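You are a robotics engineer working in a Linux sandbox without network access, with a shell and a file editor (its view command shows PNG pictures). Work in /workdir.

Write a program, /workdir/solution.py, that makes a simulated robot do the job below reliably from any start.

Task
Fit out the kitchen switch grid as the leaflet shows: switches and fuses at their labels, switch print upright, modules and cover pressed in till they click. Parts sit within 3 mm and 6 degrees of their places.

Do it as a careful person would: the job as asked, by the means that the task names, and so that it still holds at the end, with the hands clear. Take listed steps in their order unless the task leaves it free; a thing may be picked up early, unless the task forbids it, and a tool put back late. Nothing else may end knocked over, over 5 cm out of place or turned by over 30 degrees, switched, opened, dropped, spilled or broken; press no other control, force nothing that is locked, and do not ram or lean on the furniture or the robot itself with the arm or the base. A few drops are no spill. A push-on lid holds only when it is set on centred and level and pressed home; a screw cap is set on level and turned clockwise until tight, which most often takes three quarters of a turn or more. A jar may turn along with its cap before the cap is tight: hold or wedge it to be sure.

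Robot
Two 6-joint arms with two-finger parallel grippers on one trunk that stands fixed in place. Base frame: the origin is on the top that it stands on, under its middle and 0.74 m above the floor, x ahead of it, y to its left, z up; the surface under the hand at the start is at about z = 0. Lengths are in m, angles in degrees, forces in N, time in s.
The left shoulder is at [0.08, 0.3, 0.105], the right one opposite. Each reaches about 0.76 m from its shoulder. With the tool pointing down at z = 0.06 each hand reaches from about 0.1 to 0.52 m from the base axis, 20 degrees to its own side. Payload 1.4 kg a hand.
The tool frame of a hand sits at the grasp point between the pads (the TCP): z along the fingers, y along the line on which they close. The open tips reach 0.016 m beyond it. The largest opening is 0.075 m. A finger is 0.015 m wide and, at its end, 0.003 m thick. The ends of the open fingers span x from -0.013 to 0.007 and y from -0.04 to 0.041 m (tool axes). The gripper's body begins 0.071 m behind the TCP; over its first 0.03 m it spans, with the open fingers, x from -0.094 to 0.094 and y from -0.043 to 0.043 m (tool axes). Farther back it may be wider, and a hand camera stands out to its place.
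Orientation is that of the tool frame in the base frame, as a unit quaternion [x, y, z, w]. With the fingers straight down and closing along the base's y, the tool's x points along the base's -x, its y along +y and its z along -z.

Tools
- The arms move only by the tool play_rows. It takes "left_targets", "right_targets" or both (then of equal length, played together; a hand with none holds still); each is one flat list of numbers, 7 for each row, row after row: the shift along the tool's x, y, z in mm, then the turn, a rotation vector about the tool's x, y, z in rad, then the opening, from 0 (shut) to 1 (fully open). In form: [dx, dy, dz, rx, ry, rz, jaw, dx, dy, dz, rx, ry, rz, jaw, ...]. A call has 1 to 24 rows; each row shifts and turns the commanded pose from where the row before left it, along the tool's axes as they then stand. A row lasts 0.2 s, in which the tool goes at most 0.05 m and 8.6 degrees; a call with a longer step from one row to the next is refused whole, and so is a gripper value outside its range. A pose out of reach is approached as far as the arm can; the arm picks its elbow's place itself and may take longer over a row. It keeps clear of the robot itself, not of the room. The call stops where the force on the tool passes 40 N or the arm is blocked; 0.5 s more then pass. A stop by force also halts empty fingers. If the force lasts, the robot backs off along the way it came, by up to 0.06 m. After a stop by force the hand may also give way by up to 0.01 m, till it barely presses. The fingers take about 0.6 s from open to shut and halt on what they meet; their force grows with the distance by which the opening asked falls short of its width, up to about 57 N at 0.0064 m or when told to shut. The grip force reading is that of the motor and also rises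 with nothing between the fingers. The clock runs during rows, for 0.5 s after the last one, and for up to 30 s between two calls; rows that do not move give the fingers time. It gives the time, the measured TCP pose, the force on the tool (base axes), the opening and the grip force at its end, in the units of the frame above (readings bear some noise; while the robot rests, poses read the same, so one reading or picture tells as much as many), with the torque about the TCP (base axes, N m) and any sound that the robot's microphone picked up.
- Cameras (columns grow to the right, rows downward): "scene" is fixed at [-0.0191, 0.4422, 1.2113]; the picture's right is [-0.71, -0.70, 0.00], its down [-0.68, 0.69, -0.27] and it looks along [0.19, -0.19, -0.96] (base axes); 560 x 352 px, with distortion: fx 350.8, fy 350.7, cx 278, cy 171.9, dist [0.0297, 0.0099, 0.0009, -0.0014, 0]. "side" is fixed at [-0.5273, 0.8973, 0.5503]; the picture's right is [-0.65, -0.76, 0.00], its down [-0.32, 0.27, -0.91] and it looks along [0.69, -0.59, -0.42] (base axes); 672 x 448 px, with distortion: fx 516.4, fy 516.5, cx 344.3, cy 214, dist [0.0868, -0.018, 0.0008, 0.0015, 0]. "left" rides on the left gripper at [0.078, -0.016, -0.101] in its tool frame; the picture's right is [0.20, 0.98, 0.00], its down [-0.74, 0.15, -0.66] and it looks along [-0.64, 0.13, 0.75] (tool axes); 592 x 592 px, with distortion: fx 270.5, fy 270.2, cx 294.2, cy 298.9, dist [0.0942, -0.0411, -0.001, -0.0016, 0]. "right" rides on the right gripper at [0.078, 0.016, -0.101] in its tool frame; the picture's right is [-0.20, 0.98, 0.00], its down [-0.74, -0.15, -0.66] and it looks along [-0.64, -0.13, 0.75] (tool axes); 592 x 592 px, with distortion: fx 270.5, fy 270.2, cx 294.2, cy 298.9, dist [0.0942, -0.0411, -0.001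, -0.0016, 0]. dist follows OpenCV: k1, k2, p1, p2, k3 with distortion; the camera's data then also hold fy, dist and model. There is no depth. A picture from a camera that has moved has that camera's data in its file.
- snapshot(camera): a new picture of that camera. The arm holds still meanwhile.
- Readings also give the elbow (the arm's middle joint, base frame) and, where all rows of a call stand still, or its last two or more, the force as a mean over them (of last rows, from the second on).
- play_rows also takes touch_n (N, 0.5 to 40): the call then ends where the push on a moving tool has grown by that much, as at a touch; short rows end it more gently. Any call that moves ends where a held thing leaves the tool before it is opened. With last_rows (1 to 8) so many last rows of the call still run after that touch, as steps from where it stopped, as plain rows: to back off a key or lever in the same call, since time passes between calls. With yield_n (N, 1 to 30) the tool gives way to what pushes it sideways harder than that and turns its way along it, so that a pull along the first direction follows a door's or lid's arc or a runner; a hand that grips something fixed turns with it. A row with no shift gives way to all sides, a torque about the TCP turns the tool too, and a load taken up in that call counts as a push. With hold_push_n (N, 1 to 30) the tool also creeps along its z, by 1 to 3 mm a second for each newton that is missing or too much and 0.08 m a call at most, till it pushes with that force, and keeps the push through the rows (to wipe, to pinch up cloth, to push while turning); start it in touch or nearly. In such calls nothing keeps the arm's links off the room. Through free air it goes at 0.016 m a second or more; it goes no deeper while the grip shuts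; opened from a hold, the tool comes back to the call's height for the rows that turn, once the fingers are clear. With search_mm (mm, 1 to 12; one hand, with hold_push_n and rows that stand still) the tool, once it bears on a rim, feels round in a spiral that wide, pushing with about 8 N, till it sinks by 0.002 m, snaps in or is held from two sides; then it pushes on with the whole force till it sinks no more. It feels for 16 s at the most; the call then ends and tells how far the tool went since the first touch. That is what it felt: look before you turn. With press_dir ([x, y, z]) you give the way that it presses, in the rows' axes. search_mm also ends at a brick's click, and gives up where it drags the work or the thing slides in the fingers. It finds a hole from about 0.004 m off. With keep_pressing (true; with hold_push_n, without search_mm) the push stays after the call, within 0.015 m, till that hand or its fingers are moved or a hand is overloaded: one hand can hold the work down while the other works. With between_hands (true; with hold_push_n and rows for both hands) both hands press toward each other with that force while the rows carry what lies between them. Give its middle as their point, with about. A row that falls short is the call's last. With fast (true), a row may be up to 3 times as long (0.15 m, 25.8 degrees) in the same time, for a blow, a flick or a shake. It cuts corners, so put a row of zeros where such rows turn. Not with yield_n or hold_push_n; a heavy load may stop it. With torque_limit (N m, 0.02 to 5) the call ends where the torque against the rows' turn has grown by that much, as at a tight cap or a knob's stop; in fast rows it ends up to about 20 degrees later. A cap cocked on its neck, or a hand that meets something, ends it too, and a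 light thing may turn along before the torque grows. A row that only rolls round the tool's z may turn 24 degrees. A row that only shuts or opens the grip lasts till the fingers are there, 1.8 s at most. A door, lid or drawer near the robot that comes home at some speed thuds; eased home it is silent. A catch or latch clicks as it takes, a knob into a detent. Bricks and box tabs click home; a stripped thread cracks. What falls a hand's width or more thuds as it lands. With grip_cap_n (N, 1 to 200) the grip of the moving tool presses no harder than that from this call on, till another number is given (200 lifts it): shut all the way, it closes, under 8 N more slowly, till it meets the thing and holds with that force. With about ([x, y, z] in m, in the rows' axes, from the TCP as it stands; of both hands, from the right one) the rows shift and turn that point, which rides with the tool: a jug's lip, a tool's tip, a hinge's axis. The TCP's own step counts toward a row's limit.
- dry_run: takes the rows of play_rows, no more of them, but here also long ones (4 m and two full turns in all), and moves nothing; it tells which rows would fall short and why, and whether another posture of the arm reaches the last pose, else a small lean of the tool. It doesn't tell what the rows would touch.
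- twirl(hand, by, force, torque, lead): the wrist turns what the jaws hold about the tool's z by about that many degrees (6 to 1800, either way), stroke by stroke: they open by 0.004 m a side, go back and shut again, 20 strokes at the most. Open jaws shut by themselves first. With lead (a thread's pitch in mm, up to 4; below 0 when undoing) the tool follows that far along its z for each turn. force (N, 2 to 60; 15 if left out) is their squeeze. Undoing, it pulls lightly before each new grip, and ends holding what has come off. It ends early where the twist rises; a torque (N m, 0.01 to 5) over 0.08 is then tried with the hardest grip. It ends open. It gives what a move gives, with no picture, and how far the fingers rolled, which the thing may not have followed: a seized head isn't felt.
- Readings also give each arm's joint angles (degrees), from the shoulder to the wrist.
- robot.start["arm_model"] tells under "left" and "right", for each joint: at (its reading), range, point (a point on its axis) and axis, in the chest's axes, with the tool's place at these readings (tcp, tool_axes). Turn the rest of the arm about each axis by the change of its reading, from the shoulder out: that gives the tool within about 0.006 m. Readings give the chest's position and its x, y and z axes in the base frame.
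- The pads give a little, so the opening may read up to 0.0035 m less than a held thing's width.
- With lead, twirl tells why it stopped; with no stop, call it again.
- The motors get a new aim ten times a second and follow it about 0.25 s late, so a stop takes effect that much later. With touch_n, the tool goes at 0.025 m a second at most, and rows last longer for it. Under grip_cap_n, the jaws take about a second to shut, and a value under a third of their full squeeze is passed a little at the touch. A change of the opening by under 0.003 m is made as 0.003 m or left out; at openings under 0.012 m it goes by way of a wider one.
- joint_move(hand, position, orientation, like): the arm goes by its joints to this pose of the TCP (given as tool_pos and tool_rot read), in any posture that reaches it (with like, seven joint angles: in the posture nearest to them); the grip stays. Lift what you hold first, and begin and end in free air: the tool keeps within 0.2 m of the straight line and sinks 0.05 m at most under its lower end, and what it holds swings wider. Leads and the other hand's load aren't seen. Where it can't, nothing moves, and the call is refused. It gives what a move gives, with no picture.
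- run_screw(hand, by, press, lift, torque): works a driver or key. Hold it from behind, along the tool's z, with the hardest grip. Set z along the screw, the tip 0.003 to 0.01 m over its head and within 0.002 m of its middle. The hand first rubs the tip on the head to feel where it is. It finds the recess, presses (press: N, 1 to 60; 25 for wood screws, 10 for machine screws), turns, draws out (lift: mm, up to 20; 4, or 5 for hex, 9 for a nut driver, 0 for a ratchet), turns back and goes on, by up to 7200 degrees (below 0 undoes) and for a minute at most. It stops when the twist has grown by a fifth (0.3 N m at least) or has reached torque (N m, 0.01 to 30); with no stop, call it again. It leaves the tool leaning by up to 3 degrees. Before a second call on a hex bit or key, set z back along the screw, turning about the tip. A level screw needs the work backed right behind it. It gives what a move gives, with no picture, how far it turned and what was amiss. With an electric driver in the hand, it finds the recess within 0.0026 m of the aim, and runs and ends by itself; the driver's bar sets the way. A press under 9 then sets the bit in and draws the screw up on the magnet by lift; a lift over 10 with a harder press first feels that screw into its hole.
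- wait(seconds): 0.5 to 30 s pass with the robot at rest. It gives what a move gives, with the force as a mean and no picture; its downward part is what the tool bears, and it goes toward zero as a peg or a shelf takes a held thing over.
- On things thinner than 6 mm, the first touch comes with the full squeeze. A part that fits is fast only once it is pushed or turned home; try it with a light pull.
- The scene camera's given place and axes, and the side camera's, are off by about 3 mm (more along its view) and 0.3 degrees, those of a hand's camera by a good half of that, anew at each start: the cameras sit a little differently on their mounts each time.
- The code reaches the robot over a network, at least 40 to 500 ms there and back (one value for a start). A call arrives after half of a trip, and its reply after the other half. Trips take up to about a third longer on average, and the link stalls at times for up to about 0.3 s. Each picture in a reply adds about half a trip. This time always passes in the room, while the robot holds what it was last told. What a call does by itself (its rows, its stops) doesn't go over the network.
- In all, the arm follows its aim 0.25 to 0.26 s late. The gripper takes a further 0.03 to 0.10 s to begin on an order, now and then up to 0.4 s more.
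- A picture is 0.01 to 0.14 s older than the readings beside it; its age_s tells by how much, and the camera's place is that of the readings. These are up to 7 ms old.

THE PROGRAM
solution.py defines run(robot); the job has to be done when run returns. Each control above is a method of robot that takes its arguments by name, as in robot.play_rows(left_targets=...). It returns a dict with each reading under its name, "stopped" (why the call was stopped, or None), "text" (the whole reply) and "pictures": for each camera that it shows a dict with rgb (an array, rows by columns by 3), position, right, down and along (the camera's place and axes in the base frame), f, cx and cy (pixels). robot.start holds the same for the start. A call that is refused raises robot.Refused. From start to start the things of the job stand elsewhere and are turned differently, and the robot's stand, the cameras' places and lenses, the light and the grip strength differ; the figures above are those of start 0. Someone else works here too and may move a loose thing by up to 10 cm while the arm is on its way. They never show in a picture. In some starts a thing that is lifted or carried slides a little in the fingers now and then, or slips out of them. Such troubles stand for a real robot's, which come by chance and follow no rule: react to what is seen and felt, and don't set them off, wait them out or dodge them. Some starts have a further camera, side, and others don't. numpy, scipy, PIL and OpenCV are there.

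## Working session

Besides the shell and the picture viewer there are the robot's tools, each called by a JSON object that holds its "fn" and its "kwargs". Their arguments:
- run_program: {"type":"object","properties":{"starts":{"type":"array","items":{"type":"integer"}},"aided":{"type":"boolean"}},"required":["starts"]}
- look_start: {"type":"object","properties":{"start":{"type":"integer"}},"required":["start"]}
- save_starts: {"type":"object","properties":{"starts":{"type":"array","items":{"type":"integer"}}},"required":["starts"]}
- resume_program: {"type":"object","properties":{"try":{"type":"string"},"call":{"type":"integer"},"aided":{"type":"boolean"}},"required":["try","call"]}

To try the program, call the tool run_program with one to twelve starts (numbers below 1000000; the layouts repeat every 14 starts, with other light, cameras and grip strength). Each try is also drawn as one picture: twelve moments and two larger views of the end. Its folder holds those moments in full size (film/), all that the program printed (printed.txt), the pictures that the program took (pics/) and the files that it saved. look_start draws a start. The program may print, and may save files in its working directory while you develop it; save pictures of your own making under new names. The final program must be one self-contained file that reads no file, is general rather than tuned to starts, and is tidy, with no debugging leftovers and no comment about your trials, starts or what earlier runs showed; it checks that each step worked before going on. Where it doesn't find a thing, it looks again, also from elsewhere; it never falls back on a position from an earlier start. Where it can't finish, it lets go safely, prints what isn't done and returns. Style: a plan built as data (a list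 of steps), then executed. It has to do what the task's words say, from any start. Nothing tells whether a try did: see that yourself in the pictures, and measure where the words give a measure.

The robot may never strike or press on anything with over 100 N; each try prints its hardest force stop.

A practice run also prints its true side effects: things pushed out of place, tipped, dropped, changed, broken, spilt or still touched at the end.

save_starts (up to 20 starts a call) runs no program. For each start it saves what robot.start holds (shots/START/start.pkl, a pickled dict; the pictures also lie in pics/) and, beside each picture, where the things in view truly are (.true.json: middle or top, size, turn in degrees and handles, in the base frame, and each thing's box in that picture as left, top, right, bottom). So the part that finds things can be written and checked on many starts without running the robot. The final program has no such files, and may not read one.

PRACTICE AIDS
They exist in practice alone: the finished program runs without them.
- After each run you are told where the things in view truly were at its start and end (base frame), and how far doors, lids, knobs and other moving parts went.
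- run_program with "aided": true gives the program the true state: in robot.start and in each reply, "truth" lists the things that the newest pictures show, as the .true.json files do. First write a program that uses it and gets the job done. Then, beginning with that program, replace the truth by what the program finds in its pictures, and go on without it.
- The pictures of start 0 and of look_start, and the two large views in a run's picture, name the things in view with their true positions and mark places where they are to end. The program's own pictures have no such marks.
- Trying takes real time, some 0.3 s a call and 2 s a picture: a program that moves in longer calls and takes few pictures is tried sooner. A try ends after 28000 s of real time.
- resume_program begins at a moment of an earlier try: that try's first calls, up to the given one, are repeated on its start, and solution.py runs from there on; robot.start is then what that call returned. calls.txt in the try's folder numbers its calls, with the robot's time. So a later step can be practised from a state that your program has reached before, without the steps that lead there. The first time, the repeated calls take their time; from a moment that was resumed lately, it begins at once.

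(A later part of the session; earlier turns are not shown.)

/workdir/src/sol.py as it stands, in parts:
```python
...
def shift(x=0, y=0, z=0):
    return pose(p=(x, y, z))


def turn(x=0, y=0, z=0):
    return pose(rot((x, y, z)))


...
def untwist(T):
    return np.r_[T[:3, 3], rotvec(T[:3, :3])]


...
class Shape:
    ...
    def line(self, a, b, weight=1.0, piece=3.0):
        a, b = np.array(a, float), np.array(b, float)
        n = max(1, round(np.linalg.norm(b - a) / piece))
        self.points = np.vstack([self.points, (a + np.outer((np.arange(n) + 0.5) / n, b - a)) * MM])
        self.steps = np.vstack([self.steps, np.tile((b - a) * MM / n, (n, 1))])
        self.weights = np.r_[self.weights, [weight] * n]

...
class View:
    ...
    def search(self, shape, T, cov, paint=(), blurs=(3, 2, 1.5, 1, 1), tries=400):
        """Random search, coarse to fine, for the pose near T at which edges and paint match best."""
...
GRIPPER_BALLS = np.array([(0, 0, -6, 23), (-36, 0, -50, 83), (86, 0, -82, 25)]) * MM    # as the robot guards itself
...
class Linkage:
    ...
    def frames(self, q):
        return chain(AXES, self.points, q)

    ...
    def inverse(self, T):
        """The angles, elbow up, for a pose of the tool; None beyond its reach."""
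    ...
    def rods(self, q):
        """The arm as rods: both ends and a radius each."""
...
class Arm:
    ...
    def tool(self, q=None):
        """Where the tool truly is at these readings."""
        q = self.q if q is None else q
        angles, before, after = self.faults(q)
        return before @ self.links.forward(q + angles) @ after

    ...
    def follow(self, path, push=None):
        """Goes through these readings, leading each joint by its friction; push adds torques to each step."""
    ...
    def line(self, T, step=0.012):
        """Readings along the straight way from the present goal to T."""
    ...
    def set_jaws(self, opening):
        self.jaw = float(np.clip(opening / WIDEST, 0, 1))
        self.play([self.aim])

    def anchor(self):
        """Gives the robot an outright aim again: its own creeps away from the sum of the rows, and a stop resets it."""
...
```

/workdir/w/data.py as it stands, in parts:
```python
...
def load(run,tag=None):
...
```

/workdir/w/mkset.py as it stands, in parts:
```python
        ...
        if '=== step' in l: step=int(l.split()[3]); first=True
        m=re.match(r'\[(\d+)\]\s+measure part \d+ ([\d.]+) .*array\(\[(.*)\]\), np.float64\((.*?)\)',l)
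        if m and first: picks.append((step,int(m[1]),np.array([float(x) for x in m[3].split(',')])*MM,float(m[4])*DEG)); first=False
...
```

```bash
cd /workdir/w && cat > g2.py <<'E'
from lib import *
from scipy.optimize import least_squares
G=[g for g in pickle.load(open('guard_pts.pkl','rb')) if 'body' in g['why'] and g['q'] is not None]
T=np.array([g['T'] for g in G]); col=np.array([g['column'] for g in G]); foot=np.array([g['L'].base for g in G])
sh=np.array([g['L'].rods(g['q'])[1][0] for g in G]); el=np.array([g['L'].rods(g['q'])[1][1] for g in G]); jaw=np.array([g['jaw'] for g in G])
st=np.array([g['st'] for g in G]); Q=np.array([g['q'] for g in G])
def seg(P,a,b):
    a=np.broadcast_to(a,(len(P),3))[:,None]; b=np.broadcast_to(b,(len(P),3))[:,None]
    t=np.clip(((P-a)*(b-a)).sum(-1)/((b-a)**2).sum(-1),0,1); return np.linalg.norm(P-a-t[...,None]*(b-a),axis=-1)
def world(B): return np.einsum('nij,kj->nki',T[:,:3,:3],B[:,:3])+T[:,None,:3,3]
if __name__=='__main__':
    P=world(GRIPPER_BALLS); r=GRIPPER_BALLS[:,3]
    g=np.stack([seg(P,foot+(0,0,.05),sh)-r-.032,seg(P,sh,el)-r-.015,seg(P,np.zeros(3),np.array([0,0,.9]))-r-.064,seg(P,foot+(-.01,-.072,.013),foot+(-.01,.072,.013))-r-.042],1)*1000
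    i=g.reshape(len(g),-1).argmin(1); m=g.reshape(len(g),-1).min(1)
    for k in np.unique(i): print(divmod(k,3),(i==k).sum(),np.percentile(m[i==k],(2,16,50,84,98)))
    for s in (0,4,3): print(s,np.median(m[st==s]),foot[st==s][:2])
    for j in (.4,.7,1): print(j,np.median(m[jaw==j]))
    im=np.full((800,1400,3),255,np.uint8)
    for t,f,c in zip(T,foot,col):
        p=t[:3,3]-(0 if c else f); p=p*(1,np.sign(f[1]),1)*1000; z=p[2]; colr=tuple(int(x) for x in cv2.applyColorMap(np.uint8([[min(255,z*1.7)]]),cv2.COLORMAP_JET)[0,0])
        cv2.circle(im,(int(300+700*c+p[1]*1.6),int(330-p[0]*1.6)),2,colr,-1)
        cv2.circle(im,(int(100+700*c+np.hypot(*p[:2])*2),int(790-z*2)),1,(0,0,0),-1)
    for c in (0,1): cv2.drawMarker(im,(300+700*c,330),(0,0,0)); cv2.line(im,(100+700*c,490),(100+700*c,790),(0,0,0))
    cv2.imwrite('a.png',im)
E
python g2.py
```

```text
(np.int64(0), np.int64(1)) 876 [-16.07  -7.56   1.57   8.36  15.2 ]
(np.int64(0), np.int64(2)) 272 [-20.88 -12.62   5.24  16.    22.4 ]
(np.int64(1), np.int64(2)) 105 [-13.56  -8.91  -1.68   8.08  15.39]
(np.int64(2), np.int64(1)) 588 [-101.66  -83.76  -54.32  -31.33  -18.37]
(np.int64(2), np.int64(2)) 205 [-83.17 -70.77 -55.78 -41.84 -24.05]
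(np.int64(3), np.int64(1)) 588 [-25.56 -11.47  -0.35   9.87  21.77]
(np.int64(3), np.int64(2)) 3 [ 1.1   4.86 14.   14.66 14.93]
0 -5.091119249289871 [[ 0.06  0.3   0.  ]
 [ 0.06 -0.3   0.  ]]
4 -5.062295821490071 [[ 0.06  0.3   0.  ]
 [ 0.06 -0.3   0.  ]]
3 -4.768375533686934 [[ 0.06  0.3   0.  ]
 [ 0.06 -0.3   0.  ]]
0.4 -4.875284824253353
0.7 -4.194063504981287
1 -5.516960705569264
```

View /workdir/w/a.png

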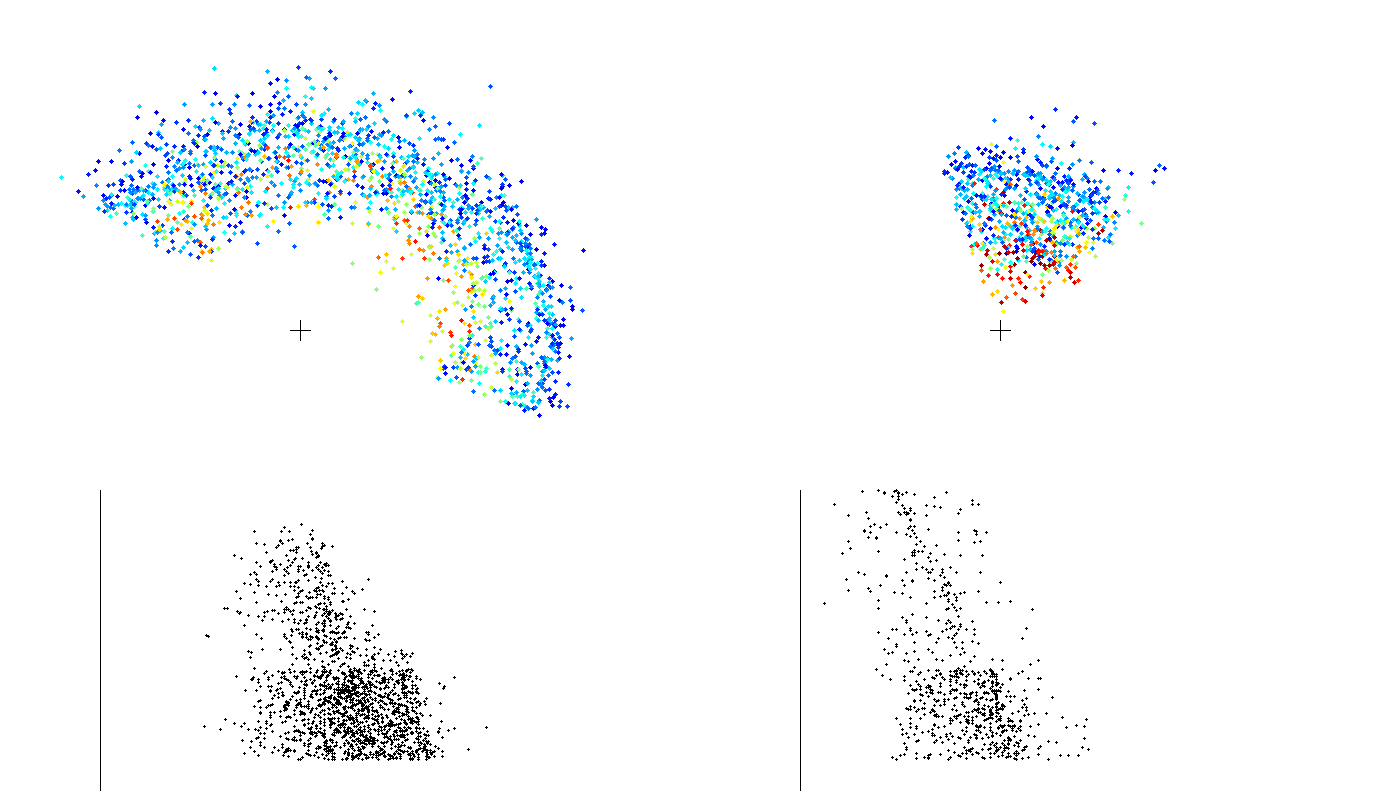

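```bash
cd /workdir/w && cat > g3.py <<'E'
from g2 import *
import time
rng=np.random.default_rng(0)
R=T[:,:3,:3]; p=T[:,:3,3]*1000; F=foot*1000
yaw=Q[:,0]; RY=Rotation.from_rotvec(np.outer(yaw,(0,0,1))).as_matrix()
U_=np.array([g['L'].frames(g['q'])[2] for g in G]); SH=sh*1000
def body_pts(kind,c):
    if kind==0: return np.broadcast_to(c,F.shape)
    if kind==1: return F+c
    if kind==2: return F+RY@c
    return SH+U_[:,:3,:3]@c
def model(x,K,kinds,sel):
    B=x[:4*K].reshape(K,4); P=np.einsum('nij,kj->nki',R[sel],B[:,:3])+p[sel,None]
    C=x[4*K:].reshape(-1,7)
    return np.stack([seg(P,body_pts(k,c[:3])[sel],body_pts(k,c[3:6])[sel]+1e-3)-c[6]-B[:,3] for k,c in zip(kinds,C)],1)
def fit(x,K,kinds,sel,temps=(4,1.5,.3),n=25):
    x0=x.copy()
    for t in temps:
        def f(x):
            g=model(x,K,kinds,sel).reshape(sel.sum(),-1); m=g.min(1); w=np.exp(-(g-m[:,None])/t); return np.r_[(w*g).sum(1)/w.sum(1),(x-x0)*.01]
        x=least_squares(f,x,loss='soft_l1',f_scale=1.5,max_nfev=n).x
    g=model(x,K,kinds,sel); return x,g
def report(x,g,K,kinds):
    m=g.reshape(len(g),-1).min(1); i=g.reshape(len(g),-1).argmin(1)
    print('res',np.percentile(m,(1,5,16,50,84,95,99)))
    for k,b in enumerate(x[:4*K].reshape(K,4)): print('  ball',b.round(1),(i%K==k).sum())
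    for k,c in enumerate(x[4*K:].reshape(-1,7)): print('  body',kinds[k],c.round(1),(i//K==k).sum())
if __name__=='__main__':
    balls=[(0,30,-6,23),(0,-30,-6,23),(-36,40,-60,55),(-36,-40,-60,55),(-50,0,-90,55),(86,0,-82,25),(0,0,-100,50),(-30,0,-150,50)]
    K=len(balls); kinds=[0,0]
    x=np.r_[np.ravel(balls),0,0,0,0,0,20,50,0,0,0,0,0,300,10.]
    t=time.time(); x,g=fit(x,K,kinds,col); report(x,g,K,kinds); print(time.time()-t)
    kinds=[1,1,2,3]
    x=np.r_[np.ravel(balls),-10,-72,13,-10,72,13,42, 0,0,0,0,0,60,35, 20,-20,105,20,20,105,35, 0,0,0,0,0,260,25.]
    t=time.time(); x,g=fit(x,K,kinds,~col); report(x,g,K,kinds); print(time.time()-t)
E
OMP_NUM_THREADS=1 python g3.py
```

```text
res [-11.98  -7.56  -3.89   0.03   3.78   7.8   17.88]
  ball [-1.1 36.8  3.7 31.1] 243
  ball [ -2.7 -36.8   2.3  31.9] 244
  ball [-64.2  40.  -70.4  55.8] 121
  ball [-66.4 -42.8 -60.5  49.2] 94
  ball [ -43.7  -11.1 -102.5   40.3] 0
  ball [ 96.4   0.8 -47.3  16. ] 91
  ball [ -9.5  26.8 -23.3  33.2] 0
  ball [ -29.9    0.  -150.    50.1] 0
  body 0 [-43.4  20.9  32.7   1.8   0.2  35.1  32.2] 434
  body 0 [ 42.5  -7.2  -1.1 -77.8   4.3 289.2  -0.6] 359
3.88523268699646
res [-12.5   -8.04  -4.74   0.01   4.28   7.61  14.1 ]
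  ball [ 2.5 39.  -1.8 20.5] 310
  ball [  0.9 -38.   -1.   21.4] 353
  ball [-24.1  27.  -64.1  55.4] 420
  ball [-25.1 -23.5 -60.3  56.7] 370
  ball [-49.2  -3.9 -97.5  47.6] 0
  ball [ 84.3  -4.7 -79.3  23.9] 391
  ball [ 59.1   2.7 -69.4  -8.1] 0
  ball [ -30.1    1.2 -150.8   48.4] 0
  body 1 [  0.3 -69.8  46.8   1.6  70.3  44.8  31.1] 644
  body 1 [-29.8 -10.   -3.3  -0.5  -6.1  64.8  41.5] 35
  body 2 [ 61.3 -60.5 122.9  58.5  46.5 119.4  -7.1] 558
  body 3 [ 32.2  -0.9 -18.5 -33.6 -18.6 254.3   0.8] 607
25.20120120048523
```

```bash
cd /workdir/w && cat > g4.py <<'E'
from g3 import *
s=np.array([g['short'] for g in G])*1000
print(np.bincount(s[~col].astype(int))[80:140])
best=None
for trial in range(6):
    balls=np.array([(0,38,0,20),(0,-38,0,20),(-15,45,-35,28),(-15,-45,-35,28),(-40,50,-70,40),(-40,-50,-70,40),(-60,0,-75,35),(86,0,-82,25),(86,20,-110,25),(86,-20,-110,25),(0,0,-100,40),(-44,0,-140,45)],float)+rng.normal(0,4,(12,4))
    K=len(balls); kinds=[0,0,1,1,2,3]
    x=np.r_[np.ravel(balls),-20,0,30,0,0,30,35, 0,0,0,0,0,300,5, 0,-70,40,0,70,40,32, 0,0,0,0,0,60,35, 20,-30,105,20,30,105,35, 0,0,0,0,0,260,15.]
    x[4*K:]+=rng.normal(0,5,len(kinds)*7)
    sel=rng.random(len(G))<.6
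    t=time.time(); x,g=fit(x,K,kinds,sel,n=15); g=model(x,K,kinds,sel|True); e=np.abs(g.reshape(len(g),-1).min(1)).mean(); print(e,time.time()-t,flush=True)
    if best is None or e<best[0]: best=e,x,g
report(best[1],best[2],K,kinds); pickle.dump((best[1],K,kinds),open('g4.pkl','wb'))
E
OMP_NUM_THREADS=1 timeout 550 python g4.py
```

```text
[18 21 25 19 27 24 22 11 36 29 27 25 56 26 26 40 31 26 32 29 20 26 32 29 32 33 44 29 23 27 26 28 28 29 29 23 24 23 17 21 16 19 22 12 21 18 18 19 21 23 19 27 28 20 17 16 29  7 20 15]
2.957017162929299 37.390486001968384
3.3800571853379044 43.60840964317322
3.020840858737241 44.555986166000366
3.224262466752676 37.21565628051758
3.043404455531601 35.07372307777405
3.6251185465958997 37.25029897689819
res [-10.48  -6.22  -3.29  -0.01   3.84   6.46  10.94]
  ball [-1.2 37.7 -1.9 28. ] 516
  ball [ -2.2 -36.6   1.3  28.3] 594
  ball [ -6.1  46.7 -55.9  37.1] 301
  ball [-10.3 -40.1 -55.6  43.1] 291
  ball [-60.9  38.9 -61.4  44. ] 221
  ball [-69.6 -40.6 -60.7  42.8] 153
  ball [-94.2 -11.  -85.2  27.7] 18
  ball [ 95.5   4.4 -77.4  12.8] 210
  ball [ 97.4  47.  -94.1  11.3] 126
  ball [ 93.  -36.5 -77.8  12.5] 207
  ball [ -57.8   20.1 -210.9   -0.8] 0
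  ball [ -52.4   12.7 -143.    34.4] 0
  body 0 [-17.7   1.3  63.    4.1   0.3  38.1  33.3] 437
  body 0 [ 45.2  -3.9   5.9 -62.7  -6.8 288.   -1.9] 356
  body 1 [  1.  -70.7  40.2   1.1  71.2  40.6  25.8] 609
  body 1 [-11.3  -0.6   3.  -36.9 -26.1 114.7  10.5] 9
  body 2 [ 40.5   0.6  97.   35.6   5.4 123.9  11.1] 982
  body 3 [ 23.4 -36.9   5.7  45.4  91.8 243.1  -1.6] 244
```

```bash
cd /workdir/w && cat > guard_script2.py <<'E'
import re
arm=job.arms[1]; L=arm.links
arm.follow([arm.parked]); arm.goal=arm.parked; arm.anchor()
def probe(R,z,r0,b,r1=0.02,steps=1):
    d=np.array([np.cos(b),np.sin(b),0]); A=shift(*(L.base+d*r0)[:2],z)@R; B=shift(*(L.base+d*r1)[:2],z)@R; q=L.inverse(A)
    mid=arm.parked.copy(); mid[0]=q[0]; mid[5]=q[5]
    path=list(np.linspace(arm.aim,mid,2))+list(np.linspace(mid,q,3))[1:]
    rows=arm.rows(path)+[np.r_[untwist(inv(A)@B)/(MM,MM,MM,1,1,1)/steps,arm.jaw]]*steps
    text=robot.dry_run(**{arm.hand+'_targets':np.ravel(rows).tolist()})['text']
    m=re.search(r'short: row (\d+).*?\(row \d+: (.*?); short by ([\d.]+) m',text)
    return (round(r0-(r0-r1)*(int(m.group(1))-3)/steps+float(m.group(3)),4),m.group(2)[-8:]) if m else text
for jaw in (1,0.5,0):
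    arm.set_jaws(jaw*WIDEST)
    for yaw in (0,90):
        R=turn(y=15*DEG)@turn(z=yaw*DEG)@DOWN
        log(jaw,yaw,[probe(R,0.04,r,0) for r in (0.2,0.203,0.206,0.209)],probe(R,0.04,0.15,0,0.07,20))
arm.set_jaws(0.03)
for yaw in (0,90):
  R=turn(y=15*DEG)@turn(z=yaw*DEG)@DOWN
  r=probe(R,0.04,0.15,0,0.07,20)[0]
  arm.goal=arm.q; arm.follow(list(np.linspace(arm.q,L.inverse(shift(*(L.base+(r+0.03,0,0.12)))@R),12))); log('at',arm.tool()[:3,3])
  arm.follow([L.inverse(shift(*(L.base+(r+0.03,0,0.045)))@R)]*2)
  try:
    for x in np.arange(r+0.028,0.05,-0.002): arm.follow([L.inverse(shift(*(L.base+(x,0,0.045)))@R)])
  except Trouble as e: log('real',yaw,r,x,e,arm.tool()[:3,3]-L.base,arm.force,REC.calls[-1][2]['text'].split('\n')[9])
  arm.follow([L.inverse(shift(*(L.base+(r+0.03,0,0.12)))@R)]*2); arm.follow([arm.parked]); arm.goal=arm.parked; arm.anchor()
E
echo '{"script":"/workdir/w/guard_script2.py"}' > ../cfg.json
```

```text
(no output)
```

{"fn": "run_program", "kwargs": {"starts": [0]}}

```text
start 0: the program ran to its end; ended at 131 s after 134 calls; force stops 0; side effects: none; picture: runs/033_start0/film.png
truly, at the start (base frame, m): thirteen amp fuse carrier middle [0.137, -0.158, 0.023], turned 155.0 degrees; three amp fuse carrier middle [0.12, -0.086, 0.023], turned 155.0 degrees; three amp fuse carrier middle [0.179, -0.178, 0.023], turned 155.0 degrees; thirteen amp fuse carrier middle [0.204, -0.125, 0.023], turned 155.0 degrees; five amp fuse carrier middle [0.162, -0.106, 0.023], turned 155.0 degrees; thirteen amp fuse carrier middle [0.096, -0.139, 0.023], turned 155.0 degrees; locking frame middle [0.435, 0.607, 0.018], turned -96.0 degrees; oven switch module middle [0.404, 0.425, 0.019], turned -103.0 degrees; hob switch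 module middle [0.126, 0.485, 0.019], turned -70.0 degrees; hood switch module middle [0.313, 0.568, 0.019], turned -93.0 degrees; microwave switch module middle [0.239, 0.651, 0.019], turned -51.0 degrees; fridge switch module middle [0.109, 0.542, 0.019], turned -113.0 degrees; washer switch module middle [0.317, 0.462, 0.019], turned -87.0 degrees; fuse module middle [0.119, 0.2, 0.017], turned -62.0 degrees; fuse module middle [0.156, 0.06, 0.017], turned -78.0 degrees; fuse module middle [0.09, 0.076, 0.017], turned -81.0 degrees
truly, at the end (base frame, m): thirteen amp fuse carrier middle [0.137, -0.158, 0.023], turned 155.0 degrees; three amp fuse carrier middle [0.12, -0.086, 0.023], turned 155.0 degrees; three amp fuse carrier middle [0.179, -0.178, 0.023], turned 155.0 degrees; thirteen amp fuse carrier middle [0.204, -0.125, 0.023], turned 155.0 degrees; five amp fuse carrier middle [0.162, -0.106, 0.023], turned 155.0 degrees; thirteen amp fuse carrier middle [0.096, -0.139, 0.023], turned 155.0 degrees; locking frame middle [0.435, 0.607, 0.018], turned -96.0 degrees; oven switch module middle [0.404, 0.425, 0.019], turned -103.0 degrees; hob switch module middle [0.126, 0.485, 0.019], turned -70.0 degrees; hood switch module middle [0.313, 0.568, 0.019], turned -93.0 degrees; microwave switch module middle [0.239, 0.651, 0.019], turned -51.0 degrees; fridge switch module middle [0.109, 0.542, 0.019], turned -113.0 degrees; washer switch module middle [0.317, 0.462, 0.019], turned -87.0 degrees; fuse module middle [0.119, 0.2, 0.017], turned -62.0 degrees; fuse module middle [0.156, 0.06, 0.017], turned -78.0 degrees; fuse module middle [0.09, 0.076, 0.017], turned -81.0 degrees
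```

```bash
cd /workdir && cat runs/033_start0/log.txt | sed 's/np.float64//g'
```

```text
[8] 1 0 [(0.125, "t's body"), (0.125, "t's body"), (0.124, "t's body"), (0.124, "t's body")] (0.124, "t's body")
[13] 1 90 [(0.111, "t's body"), (0.111, "t's body"), (0.111, "t's body"), (0.111, "t's body")] (0.112, "t's body")
[19] 0.5 0 [(0.125, "t's body"), (0.125, "t's body"), (0.124, "t's body"), (0.124, "t's body")] (0.124, "t's body")
[24] 0.5 90 [(0.094, "t's body"), (0.094, "t's body"), (0.094, "t's body"), (0.094, "t's body")] (0.095, "t's body")
[30] 0 0 [(0.125, "t's body"), (0.125, "t's body"), (0.124, "t's body"), (0.124, "t's body")] (0.124, "t's body")
[35] 0 90 [(0.084, "t's body"), (0.083, "t's body"), (0.083, "t's body"), (0.084, "t's body")] (0.085, "t's body")
[38] at [ 0.22 -0.3   0.12]
[95] at [ 0.19 -0.3   0.12]
[134] end t 131.1 real 117 cpu 1
```

```bash
cd /workdir && ls && cat cfg.json && wc -l parts/*.py && cat parts/40*.py
```

```text
build.py
cfg.json
parts
pics
runs
shots
solution.py
src
start0
w
{"script":"/workdir/w/guard_script2.py"}
   113 parts/10_geometry.py
   204 parts/20_shapes.py
   228 parts/30_vision.py
   193 parts/40_things.py
   239 parts/50_arm.py
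   227 parts/60_eyes.py
   322 parts/65_finder.py
   287 parts/70_job.py
   238 parts/80_plan.py
  2051 total
# ---------------------------------------------------------------- the things and how to find them

# pose: the tool's, in the thing's frame; cost: of fitting the thing so; askew: by how much the jaws must turn it.
Grip = namedtuple("Grip", "pose width lean cost askew", defaults=(0,))
DOWN, FLIP, OVER = turn(y=np.pi), turn(z=np.pi), turn(x=np.pi)
UP = np.array([0, 0, 1])
TIP = 0.016                                          # of the fingers, beyond the TCP
NEVER = np.inf


def block_grips(end, tips, widths, offset, fit=lambda angle, lean: NEVER):
    """Grips on one end of a module or carrier. A positive lean lowers the camera; the fingers' sloping edge
    is on the other side, so the offset moves them away from there."""
    for angle, lean in itertools.product((0, 180, 90, 270), (0, 10, -10, 20, -20, 30, -30, 40, -40, 50, -50, 60, 80)):
        depth = tips + 6 * abs(np.sin(lean * DEG))
        tip = shift(offset * np.clip(1 - lean / 20, -1, 1.4) * MM, 0, -depth * MM)
        G = end @ turn(z=angle * DEG) @ DOWN @ tip @ turn(y=-lean * DEG) @ shift(z=-TIP)
        yield Grip(G, widths[angle % 180 > 0] * MM, lean, fit(angle, lean))


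def loose_grips(form, W):
    """Grips from any side and at a slant, for a part at W in a tight spot; the jaws turn it as they shut."""
    hull = move(W, form.shape.hull)
    low, high = hull[:, 2].min(), hull[:, 2].max()
    height = move(W @ form.grips[0].pose, (0, 0, TIP))[2] if stands(W) else low + 0.3 * (high - low)
    axis = min(W[:3, 0], W[:3, 1], key=lambda axis: abs(axis[2]))
    base = shift(*move(W, form.shape.middle)[:2], height) @ turn(z=np.arctan2(axis[1], axis[0]))
    for angle, askew, lean, x in itertools.product((0, 90, 180, 270), (0, 20, -20, 40, -40), range(-50, 51, 10), (0, -7)):
        tip = shift(x * MM, 0, -6 * abs(np.sin(lean * DEG)) * MM)
        T = base @ turn(z=(angle + askew) * DEG) @ DOWN @ tip @ turn(y=-lean * DEG) @ shift(z=-TIP)
        width = 2 * np.abs(move(inv(T), hull[hull[:, 2] > height])[:, 1]).max() + 3 * MM
        yield Grip(inv(W) @ T, width, lean, NEVER, abs(askew) + 1)


def plate_grips():
    """Grips on the bar between a plate's windows and, only for bringing it nearer, on its rim."""
    bars = [(x, 0, 0, 32.4, abs(x) / 10) for x in (0, -15, 15)]
    bars += [(0, 62 * side, 0, 21, NEVER) for side in (-1, 1)]
    bars += [(90 * side, y, 90, 24, NEVER) for side in (-1, 1) for y in (-ROW, ROW)]
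    for (x, y, across, width, cost), angle, lean in itertools.product(bars, (0, 180), (0, 10, -10, 20, -20, 30, -30)):
        tip = shift(x * MM, y * MM, 3 * abs(np.sin(lean * DEG)) * MM)
        G = tip @ turn(z=(across + angle) * DEG) @ DOWN @ turn(y=-lean * DEG) @ shift(z=-TIP)
        yield Grip(G, width * MM, lean, cost + abs(lean) / 10 if lean > -30 else NEVER)


def module_fit(angle, lean):
    return abs(lean) / 10 if angle % 180 == 0 and -10 <= lean <= 30 else NEVER


def carrier_fit(angle, lean):
    return abs(lean) / 10 if angle % 180 == 0 and -20 <= lean <= 30 else NEVER


MODULE_GRIPS = [*block_grips(np.eye(4), FLANGE + 3, (34.4, 23.4), 3.5, module_fit),
                *block_grips(OVER, -14, (38.2, 20.8), 3.5)]
CARRIER_GRIPS = [*block_grips(np.eye(4), STEM + 1.5, (31, 16), 2, carrier_fit), *block_grips(OVER, -16, (27.8, 9.8), 0)]


def rocker(xs, ys):
    points = lattice(xs, ys, 37.15)
    return (points + np.outer(points[:, 1], (0, 0, 0.116))) * MM


def plate_face(z):
    return lattice(np.linspace(-90, 90, 13), (-62, 0, 62), z) * MM


def resting(shape, R):
    """The shape turned by R, lying on the bench with its middle over the origin."""
    return shift(*-move(R, shape.middle)[:2], -shape.lowest(R)) @ R


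def tumbles(side, end, *over):
    """A thing's turns when it lies on a side, on an end or more or less upside down."""
    turns = [turn(y=side * DEG), turn(y=-side * DEG), turn(x=end * DEG), turn(x=-end * DEG)]
    return turns + [R @ turn(x=angle * DEG) for angle in over for R in (np.eye(4), FLIP)[:1 + (angle < 180)]]


def stands(W):
    return bool(W[2, 2] > 0.8)


# supports: the heights at which its foot stands; face: points on its top; sure: the least score of a sure fit;
# sway: the tilt from which it safely drops back onto its foot or end.
Form = namedtuple("Form", "shape supports face sure grips tumbles sway", defaults=((), (), 0))
SWITCH = Form(draw_switch(), (0,), rocker(np.linspace(-7, 7, 6), np.linspace(-11, 11, 10)), 0.25,
              MODULE_GRIPS, tumbles(84, 78, 118, 173.4), 14)
HOLDER = Form(draw_holder(), (0,), lattice((-9, 9), np.linspace(-15, 15, 12), HEAD) * MM, 0.42,
              MODULE_GRIPS, tumbles(84, 78, 117, 180), 14)
CARRIER = Form(draw_carrier(), (8, 0), lattice(np.linspace(-6, 6, 9), np.linspace(-13, 13, 18), CAP) * MM, 0.2,
               CARRIER_GRIPS, tumbles(81, 85, 180), 7)
FRAME = Form(draw_plate(100, 71, 4), (RAILS, 0), plate_face(4), 0.3, list(plate_grips()))
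COVER = Form(draw_plate(104, 74, 5), (RAILS, 0), plate_face(5), 0.3, list(plate_grips()))
GRID = Form(draw_grid(), (GRID_TOP,), None, 0.3)
POCKET = lattice((-2, 0, 2), np.linspace(-9, 9, 7), HEAD) * MM

Thing = namedtuple("Thing", "name form colour rating", defaults=(None,))
Find = namedtuple("Find", "W score colour")
BENCH = np.array([(-0.05, -0.9), (0.53, 0.9)])


def hue(thing):
    return "plain" if thing.colour in ("black", "grey", "white") else thing.colour


def rod(a, b, thickness):
    """A convex solid round the line from a to b."""
    ball = np.array([p for p in itertools.product((-1, 0, 1), repeat=3) if np.abs(p).sum() == 2]) * 0.85 * thickness
    return np.unique(ConvexHull(np.vstack([a + ball, b + ball])).equations.round(6), axis=0)


def peaks(score, size, least):
    """The local maxima of a map, the highest first: their values, their cells and their offsets from its middle."""
    cells = zip(*np.nonzero((score == cv2.dilate(score, np.ones((size, size)))) & (score > least)))
    return [(score[cell], cell, np.r_[np.subtract(cell, np.array(score.shape) // 2)[::-1], 0])
            for cell in sorted(cells, key=lambda cell: -score[cell])]


def spots(view, thing):
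    """Places on the bench where a patch of the thing's colour and size shows, each with a score."""
    size = thing.form.shape.radius
    step, z = size / 8, thing.form.supports[0] * MM + thing.form.shape.top * 0.75
    centre = np.r_[BENCH.mean(0), z]
    flat, seen = view.plan(centre, np.ptp(BENCH, axis=0) / 2 + size, step)
    like = view.likeness(flat, thing.colour) * seen
    core = cv2.GaussianBlur(like, (0, 0), 3.2) / (cv2.GaussianBlur(np.float32(seen), (0, 0), 3.2) + 0.15)
    surround = [np.roll(core, (round(13 * np.sin(a)), round(13 * np.cos(a))), (0, 1)) for a in np.arange(12) * np.pi / 6]
    score = core - 1.5 * np.sort(surround, 0)[:9].mean(0)
    found = [(value, centre + offset * step) for value, _, offset in peaks(score, 9, 0.15)]
    return [(value, place) for value, place in found if (place[:2] > BENCH[0]).all() and (place[:2] < BENCH[1]).all()]


def prints(view, text, centre, half, step=0.7 * MM):
    """Poses on the level plane through a point at which a rating's print shows, the clearest first."""
    flat, seen = view.plan(centre, half, step)
    ink = cv2.morphologyEx(np.log(flat[..., 2] + 25), cv2.MORPH_TOPHAT, np.ones((7, 7))) * seen
    size, best, best_yaw = 18, 0, 0
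    for yaw in np.arange(36) * 10 * DEG:
        pattern = np.zeros((4 * (2 * size + 1),) * 2, np.uint8)
        strokes = [(move(turn(z=yaw), stroke)[:, :2] / step * 4 + 4 * size + 1.5).round().astype(np.int32)
                   for stroke in draw_rating(text)]
        cv2.polylines(pattern, strokes, False, 255, 7)
        pattern = cv2.resize(np.float32(pattern), None, fx=0.25, fy=0.25, interpolation=cv2.INTER_AREA)
        score = cv2.matchTemplate(ink, cv2.GaussianBlur(pattern, (0, 0), 0.8), cv2.TM_CCOEFF_NORMED)
        best, best_yaw = np.maximum(best, score), np.where(score > best, yaw, best_yaw)
    best *= (cv2.blur(ink, (21, 21)) > 0.02)[size:-size, size:-size]
    return [shift(*centre + offset * step) @ turn(z=best_yaw[cell]) for _, cell, offset in peaks(best, 45, 0.66)]


def stencil(view, shape, W, centre, step, half):
    """What a plan of the view holds if the shape stands at W: its outline against a rim round it, and its edges."""
    eye = view.T[:3, 3]

    def flatten(points):
        rays = move(W, points) - eye
        return (eye + rays * (centre[2] - eye[2]) / rays[:, 2:] - centre)[:, :2] / step + half

    inside = np.zeros((2 * half + 1,) * 2, np.uint8)
    for corners in shape.corners:
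        cv2.fillConvexPoly(inside, cv2.convexHull((flatten(corners) * 8).round().astype(np.int32)), 1, shift=3)
    rim = cv2.dilate(inside, np.ones((7, 7))) - inside
    out = np.zeros(inside.shape + (3,), np.float32)
    out[..., 0] = inside / max(inside.sum(), 1) - rim / max(rim.sum(), 1)
    index = np.flatnonzero(~hidden(shape.points, move(inv(W), eye), shape.solids, -0.15 * MM))
    uv, weights = flatten(shape.points[index]), shape.weights[index]
    code = edge_code(flatten(shape.points[index] + shape.steps[index]) - uv) * (weights / weights.sum())[:, None]
    column, row = np.clip(uv.round().astype(int), 0, 2 * half).T
    np.add.at(out[..., 1:], (row, column), code)
    return out


def match(view, thing, place, rests, keep, turns=18):
    """Rough poses of the thing near a place, best first: so many for each of the ways in which it may rest."""
    shape = thing.form.shape
    size = shape.radius
    step, eye = size / 22, view.T[:3, 3]
    slant = min(np.linalg.norm((eye - place)[:2]) / (eye - place)[2], 3)
    half, margin = round((size + slant * shape.top) / step) + 5, round(0.75 * size / step)
    flat, seen = view.plan(place, (half + margin) * step, step)
    evidence = np.dstack([view.likeness(flat, hue(thing)) - 0.4, edge_field(flat, 1.1)]) * seen[..., None]
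    finds = []
    for rest in rests:
        tried = []
        for yaw in np.arange(turns) * np.pi / turns:
            W = shift(*place[:2]) @ turn(z=yaw - np.pi) @ rest
            pattern = stencil(view, shape, W, place, step, half)
            _, score, _, (u, v) = cv2.minMaxLoc(cv2.matchTemplate(evidence, pattern, cv2.TM_CCORR))
            colour = (evidence[v:v + 2 * half + 1, u:u + 2 * half + 1, 0] * pattern[..., 0]).sum()
            tried.append(Find(shift((u - margin) * step, (v - margin) * step) @ W, score, colour))
        finds += sorted(tried, key=lambda find: -find.score)[:keep]
    return sorted(finds, key=lambda find: -find.score)
```

```bash
cd /workdir && cat parts/50*.py
```

```text
# ---------------------------------------------------------------- an arm

AXES = np.array([(0, 0, 1), (0, 1, 0), (0, 1, 0), (0, 1, 0), (1, 0, 0), (0, 0, 1)], float)
SQUARE = np.array([0, 0, 90, 90, 90, 0]) * DEG    # readings with upper arm upright, forearm level, tool down
STIFFNESS = np.array([80, 80, 80, 10, 10, 10.0])  # of the joints, N m a radian
FRICTION = np.array([0.25, 0.45, 0.45, 0.3, 0.3, 0.3]) * DEG
PLAY = np.array([0.15, 0, 0, 0, 0.05, 0.04]) * DEG  # of the joints that no weight holds to one side
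WIDEST = 0.075
FINGERTIPS = np.array(ring(6, 40, 16)) * MM
GRIPPER_BALLS = np.array([(0, 0, -6, 23), (-36, 0, -50, 83), (86, 0, -82, 25)]) * MM    # as the robot guards itself
GRIPPER_BODY = np.vstack([lattice((-78, -43, -8), np.linspace(-88, 88, 9), -62), lattice(-95, (-43, 0, 43), (-62, -100)),
                          lattice(-86, (-35, 0, 35), -150), lattice((60, 98), (-36, 0, 36), (-85, -125))]) * MM


def chain(axes, points, angles):
    """The motions of an arm's base and links when its joints are turned by these angles."""
    frames = [np.eye(4)]
    for axis, point, angle in zip(axes, points, angles):
        R = rot(axis * angle)
        frames.append(frames[-1] @ pose(R, point - R @ point))
    return frames


class Linkage:
    """An arm's geometry. Its angles q count from the square posture, about AXES."""

    def __init__(self, start, hand):
        model = start["arm_model"][hand]
        chest = pose(np.array(start["chest axes"]).T, start["chest position"])
        self.used = [k for k, axis in enumerate(model["axis"]) if any(axis)]
        axes = np.array(model["axis"])[self.used] @ chest[:3, :3].T
        axes /= np.linalg.norm(axes, axis=1, keepdims=True)
        points = move(chest, np.array(model["point"])[self.used])
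        frames = chain(axes, points, SQUARE - np.array(model["at"])[self.used] * DEG)
        self.points = np.array([move(T, p) for T, p in zip(frames, points)])
        self.signs = np.sign([T[:3, :3] @ a @ b for T, a, b in zip(frames, axes, AXES)])
        self.home = pose(np.diag([-1, 1, -1]), move(frames[-1] @ chest, model["tcp"]))
        self.low, self.high = np.sort(self.signs * (np.array(model["range"])[self.used].T * DEG - SQUARE), axis=0)
        self.base = self.points[0] * (1, 1, 0)
        (self.low if self.base[1] > 0 else self.high)[0] = -np.sign(self.base[1]) * 92 * DEG    # short of the column
        self.wrist = np.array([self.points[5, 0], self.base[1], self.points[4, 2]])

    def angles(self, readings):
        return self.signs * (np.array(readings)[self.used] * DEG - SQUARE)

    def frames(self, q):
        return chain(AXES, self.points, q)

    def forward(self, q):
        return self.frames(q)[-1] @ self.home

    def screws(self, q):
        """The twist of the tool, about the base frame's origin, for a turn of each joint."""
        return np.array([adjoint(T) @ np.r_[skew(p) @ a, a] for T, p, a in zip(self.frames(q), self.points, AXES)]).T

    def torques(self, q, point, force):
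        return np.r_[force, skew(point) @ force] @ self.screws(q)

    def weight(self, q):
        """Roughly what gravity loads each joint with."""
        frames, p = self.frames(q), self.points
        masses = ((0, p[0]), (1.2, (p[1] + p[2]) / 2), (1.0, (p[2] + p[3]) / 2), (0.45, p[4]), (0.4, p[5]),
                  (0.7, move(self.home, (0.005, 0, -0.1))))
        loads = np.array([9.81 * m * np.r_[0, 0, -1, -y, x, 0]
                          for m, (x, y, _) in ((m, move(T, at)) for T, (m, at) in zip(frames[1:], masses))])
        return (np.cumsum(loads[::-1], 0)[::-1] * self.screws(q).T).sum(1)

    def inverse(self, T):
        """The angles, elbow up, for a pose of the tool; None beyond its reach."""
        motion = T @ inv(self.home)
        x, y, z = move(motion, self.wrist) - self.base
        yaw = np.arctan2(y, x)
        R = rot((0, 0, -yaw)) @ motion[:3, :3]
        pitch, side, roll = np.arctan2(R[0, 2], R[2, 2]), -np.arcsin(R[1, 2]), np.arctan2(R[1, 0], R[1, 1])
        shoulder, elbow, knuckle, wrist = ((p - self.base) @ (1, 0, 1j) for p in (*self.points[1:4], self.wrist))
        upper, fore = elbow - shoulder, knuckle - elbow
        span = np.hypot(x, y) + 1j * z - (wrist - knuckle) * np.exp(-1j * pitch) - shoulder
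        cosine = (abs(span) ** 2 - abs(upper) ** 2 - abs(fore) ** 2) / (2 * abs(upper * fore))
        if abs(cosine) > 0.985:
            return None
        bend = np.arccos(cosine) - np.angle(upper / fore)
        lift = np.angle((upper + fore * np.exp(-1j * bend)) / span)
        return np.array([yaw, lift, bend, pitch - lift - bend, side, roll])

    def rods(self, q):
        """The arm as rods: both ends and a radius each."""
        frames = self.frames(q)
        shoulder, elbow, knuckle = (move(frames[k], self.points[k]) for k in (1, 2, 3))
        tool = frames[-1] @ self.home
        return [(self.base, shoulder, 0.045), (shoulder, elbow, 0.04), (elbow, knuckle, 0.04),
                (knuckle, move(tool, (-0.044, 0, -0.1)), 0.05)]


class Arm:
    """Moves an arm whose soft joints trail their aim and truly stand somewhat off their readings."""

    def __init__(self, robot, hand):
        self.robot, self.hand = robot, hand
        self.links = Linkage(robot.start, hand)
        self.errors = np.zeros(24)    # six each: joints' offsets, their sag for each N m, the base's and the tool's pose
        self.lag = np.array([-FRICTION, FRICTION])
        self.jaw, self.clicks = 1.0, 0
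        self.adrift, self.busy, self.calibrated = True, True, False
        self.outline = FINGERTIPS     # with the corners of what it holds, in the tool's frame
        self.parked = np.array([0.25 * np.sign(self.links.base[1]), -0.25, 0.1, -0.9, 0, 0])
        self.q = self.links.angles(robot.start[hand + "_joint angles"])
        self.read(robot.start)
        self.barred = []              # readings that the robot would not take
        self.aim, self.goal, self.slack = self.motors, self.q, np.zeros(6)
        self.camera_as_read = inv(self.links.forward(self.motors)) @ camera_pose(robot.start["pictures"][hand])
        self.camera = self.camera_as_read

    def read(self, reply):
        """Takes the readings in; the tool's position refines the joint angles, which are rounded coarsely."""
        q = self.links.angles(reply[self.hand + "_joint angles"])
        place, screws = self.links.forward(q)[:3, 3], self.links.screws(q)
        J = screws[:3] - skew(place) @ screws[3:]
        self.take_up(q + J.T @ np.linalg.solve(J @ J.T + 0.01 * np.eye(3), reply[self.hand + "_tool_pos"] - place))
        self.opening = reply[self.hand + "_opening"]
        self.force = np.array(reply[self.hand + "_contact_force"])

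    def take_up(self, motors):
        self.motors, self.q = motors, np.clip(self.q, motors - PLAY, motors + PLAY)

    def error_terms(self, q):
        """The twist of the tool, about the base frame's origin, that each of the errors makes."""
        screws = self.links.screws(q)
        return np.hstack([screws, screws * self.links.weight(q), adjoint(shift(*self.links.base)), adjoint(self.tool(q))])

    def faults(self, q):
        """What the errors add to the joints' angles, before the arm and after it."""
        offsets, sag, base, tool = self.errors.reshape(4, 6)
        foot = shift(*self.links.base)
        return offsets + sag * self.links.weight(q), foot @ twist(base) @ inv(foot), twist(tool)

    def tool(self, q=None):
        """Where the tool truly is at these readings."""
        q = self.q if q is None else q
        angles, before, after = self.faults(q)
        return before @ self.links.forward(q + angles) @ after

    def solve(self, T):
        """The readings at which the tool truly is at T; None beyond its reach."""
        _, before, after = self.faults(self.q)
        q = self.links.inverse(inv(before) @ T @ inv(after))
        return None if q is None else q - self.faults(q - self.errors[:6])[0]

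    def snap(self):
        picture = self.robot.snapshot(camera=self.hand)["pictures"][self.hand]
        q = self.links.inverse(camera_pose(picture) @ inv(self.camera_as_read))
        self.take_up(self.motors if q is None else q)
        view = View(picture, self.tool() @ self.camera, draw_fingers(self.opening).placed(inv(self.camera)))
        view.q = self.q
        return view

    def rows(self, path):
        poses = [self.links.forward(q) for q in path]
        return [np.r_[untwist(inv(a) @ b) / (MM, MM, MM, 1, 1, 1), self.jaw] for a, b in zip(poses, poses[1:])]

    def accepts(self, way, stops):
        """Whether the robot would go along a way and then to each of these readings."""
        way = way[::-1][::len(way) // (24 - len(stops)) + 1][::-1]
        rows = self.rows([self.aim] + way + stops)
        return "fall short" not in self.robot.dry_run(**{self.hand + "_targets": np.ravel(rows).tolist()})["text"]

    def play(self, aims, **options):
        """Sends the joints' aims as rows, as finely cut as rows must be."""
        rows, last = [], self.aim
        for aim in aims:
            distance, angle = apart(self.links.forward(last), self.links.forward(aim))
            count = int(max(distance / 0.035, angle / (6.5 * DEG), np.abs(aim - last).max() / (7 * DEG))) + 1
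            rows += self.rows(np.linspace(last, aim, count + 1))
            last = aim
        for first in range(0, len(rows), 24):
            reply = self.robot.play_rows(**{self.hand + "_targets": np.ravel(rows[first:first + 24]).tolist()}, **options)
            self.read(reply)
            self.clicks += any(sound in str(reply.get("heard")) for sound in ("snap", "click"))
            if reply["stopped"] or "out of reach" in reply["text"]:
                if not reply["stopped"]:
                    self.barred.append(last)
                self.aim, self.goal, self.slack, self.adrift = self.motors, self.q, np.zeros(6), True
                raise Trouble(reply["stopped"] or "the arm fell short")
        self.aim = last

    def follow(self, path, push=None):
        """Goes through these readings, leading each joint by its friction; push adds torques to each step."""
        aims = []
        for q, torque in zip(path, np.zeros(len(path)) if push is None else push):
            self.slack = np.clip(self.slack + 3 * (q - self.goal), *self.lag)
            self.goal = q
            aims.append(np.clip(q + self.slack + torque / STIFFNESS, self.links.low, self.links.high))
        self.play(aims)

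    def take_stock(self):
        """After a move in free air: learns how far each joint trailed, and goes on from where it is."""
        trailed = np.clip(self.aim - self.q, -4 * FRICTION, 4 * FRICTION)
        self.lag += 0.6 * (trailed - self.lag) * (self.lag == self.slack)
        self.lag = self.lag.mean(0) + np.outer((-0.5, 0.5), np.maximum(self.lag[1] - self.lag[0], FRICTION))
        self.goal, self.slack = self.q, trailed

    def line(self, T, step=0.012):
        """Readings along the straight way from the present goal to T."""
        start = self.tool(self.goal)
        distance, angle = apart(start, T)
        way = untwist(inv(start) @ T)
        path = [self.solve(start @ twist(way * s)) for s in np.linspace(0, 1, int(max(distance / step, angle / 0.1)) + 2)[1:]]
        if any(q is None for q in path):
            raise Trouble("the way leads out of reach")
        return path

    def glide(self, T, step=0.012):
        path = self.line(T, step)
        self.follow(path + path[-1:])
        self.take_stock()

    def settle(self, T, point, within):
        """Creeps up to T until the given point of the tool is level with its place to within so much."""
        for _ in range(7):
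            miss = move(self.tool(), point) - move(T, point)
            if np.linalg.norm(miss * (1, 1, 0.5)) < within and apart(self.tool(), T)[1] < 0.7 * DEG:
                return
            self.follow(self.line(T))
            self.take_stock()

    def set_jaws(self, opening):
        self.jaw = float(np.clip(opening / WIDEST, 0, 1))
        self.play([self.aim])

    def anchor(self):
        """Gives the robot an outright aim again: its own creeps away from the sum of the rows, and a stop resets it."""
        T = self.links.forward(self.goal)
        try:
            self.read(self.robot.joint_move(hand=self.hand, position=T[:3, 3].tolist(),
                                            orientation=Rotation.from_matrix(T[:3, :3]).as_quat().tolist()))
        except self.robot.Refused:
            return
        self.aim, self.slack, self.adrift = self.goal, np.zeros(6), False
```

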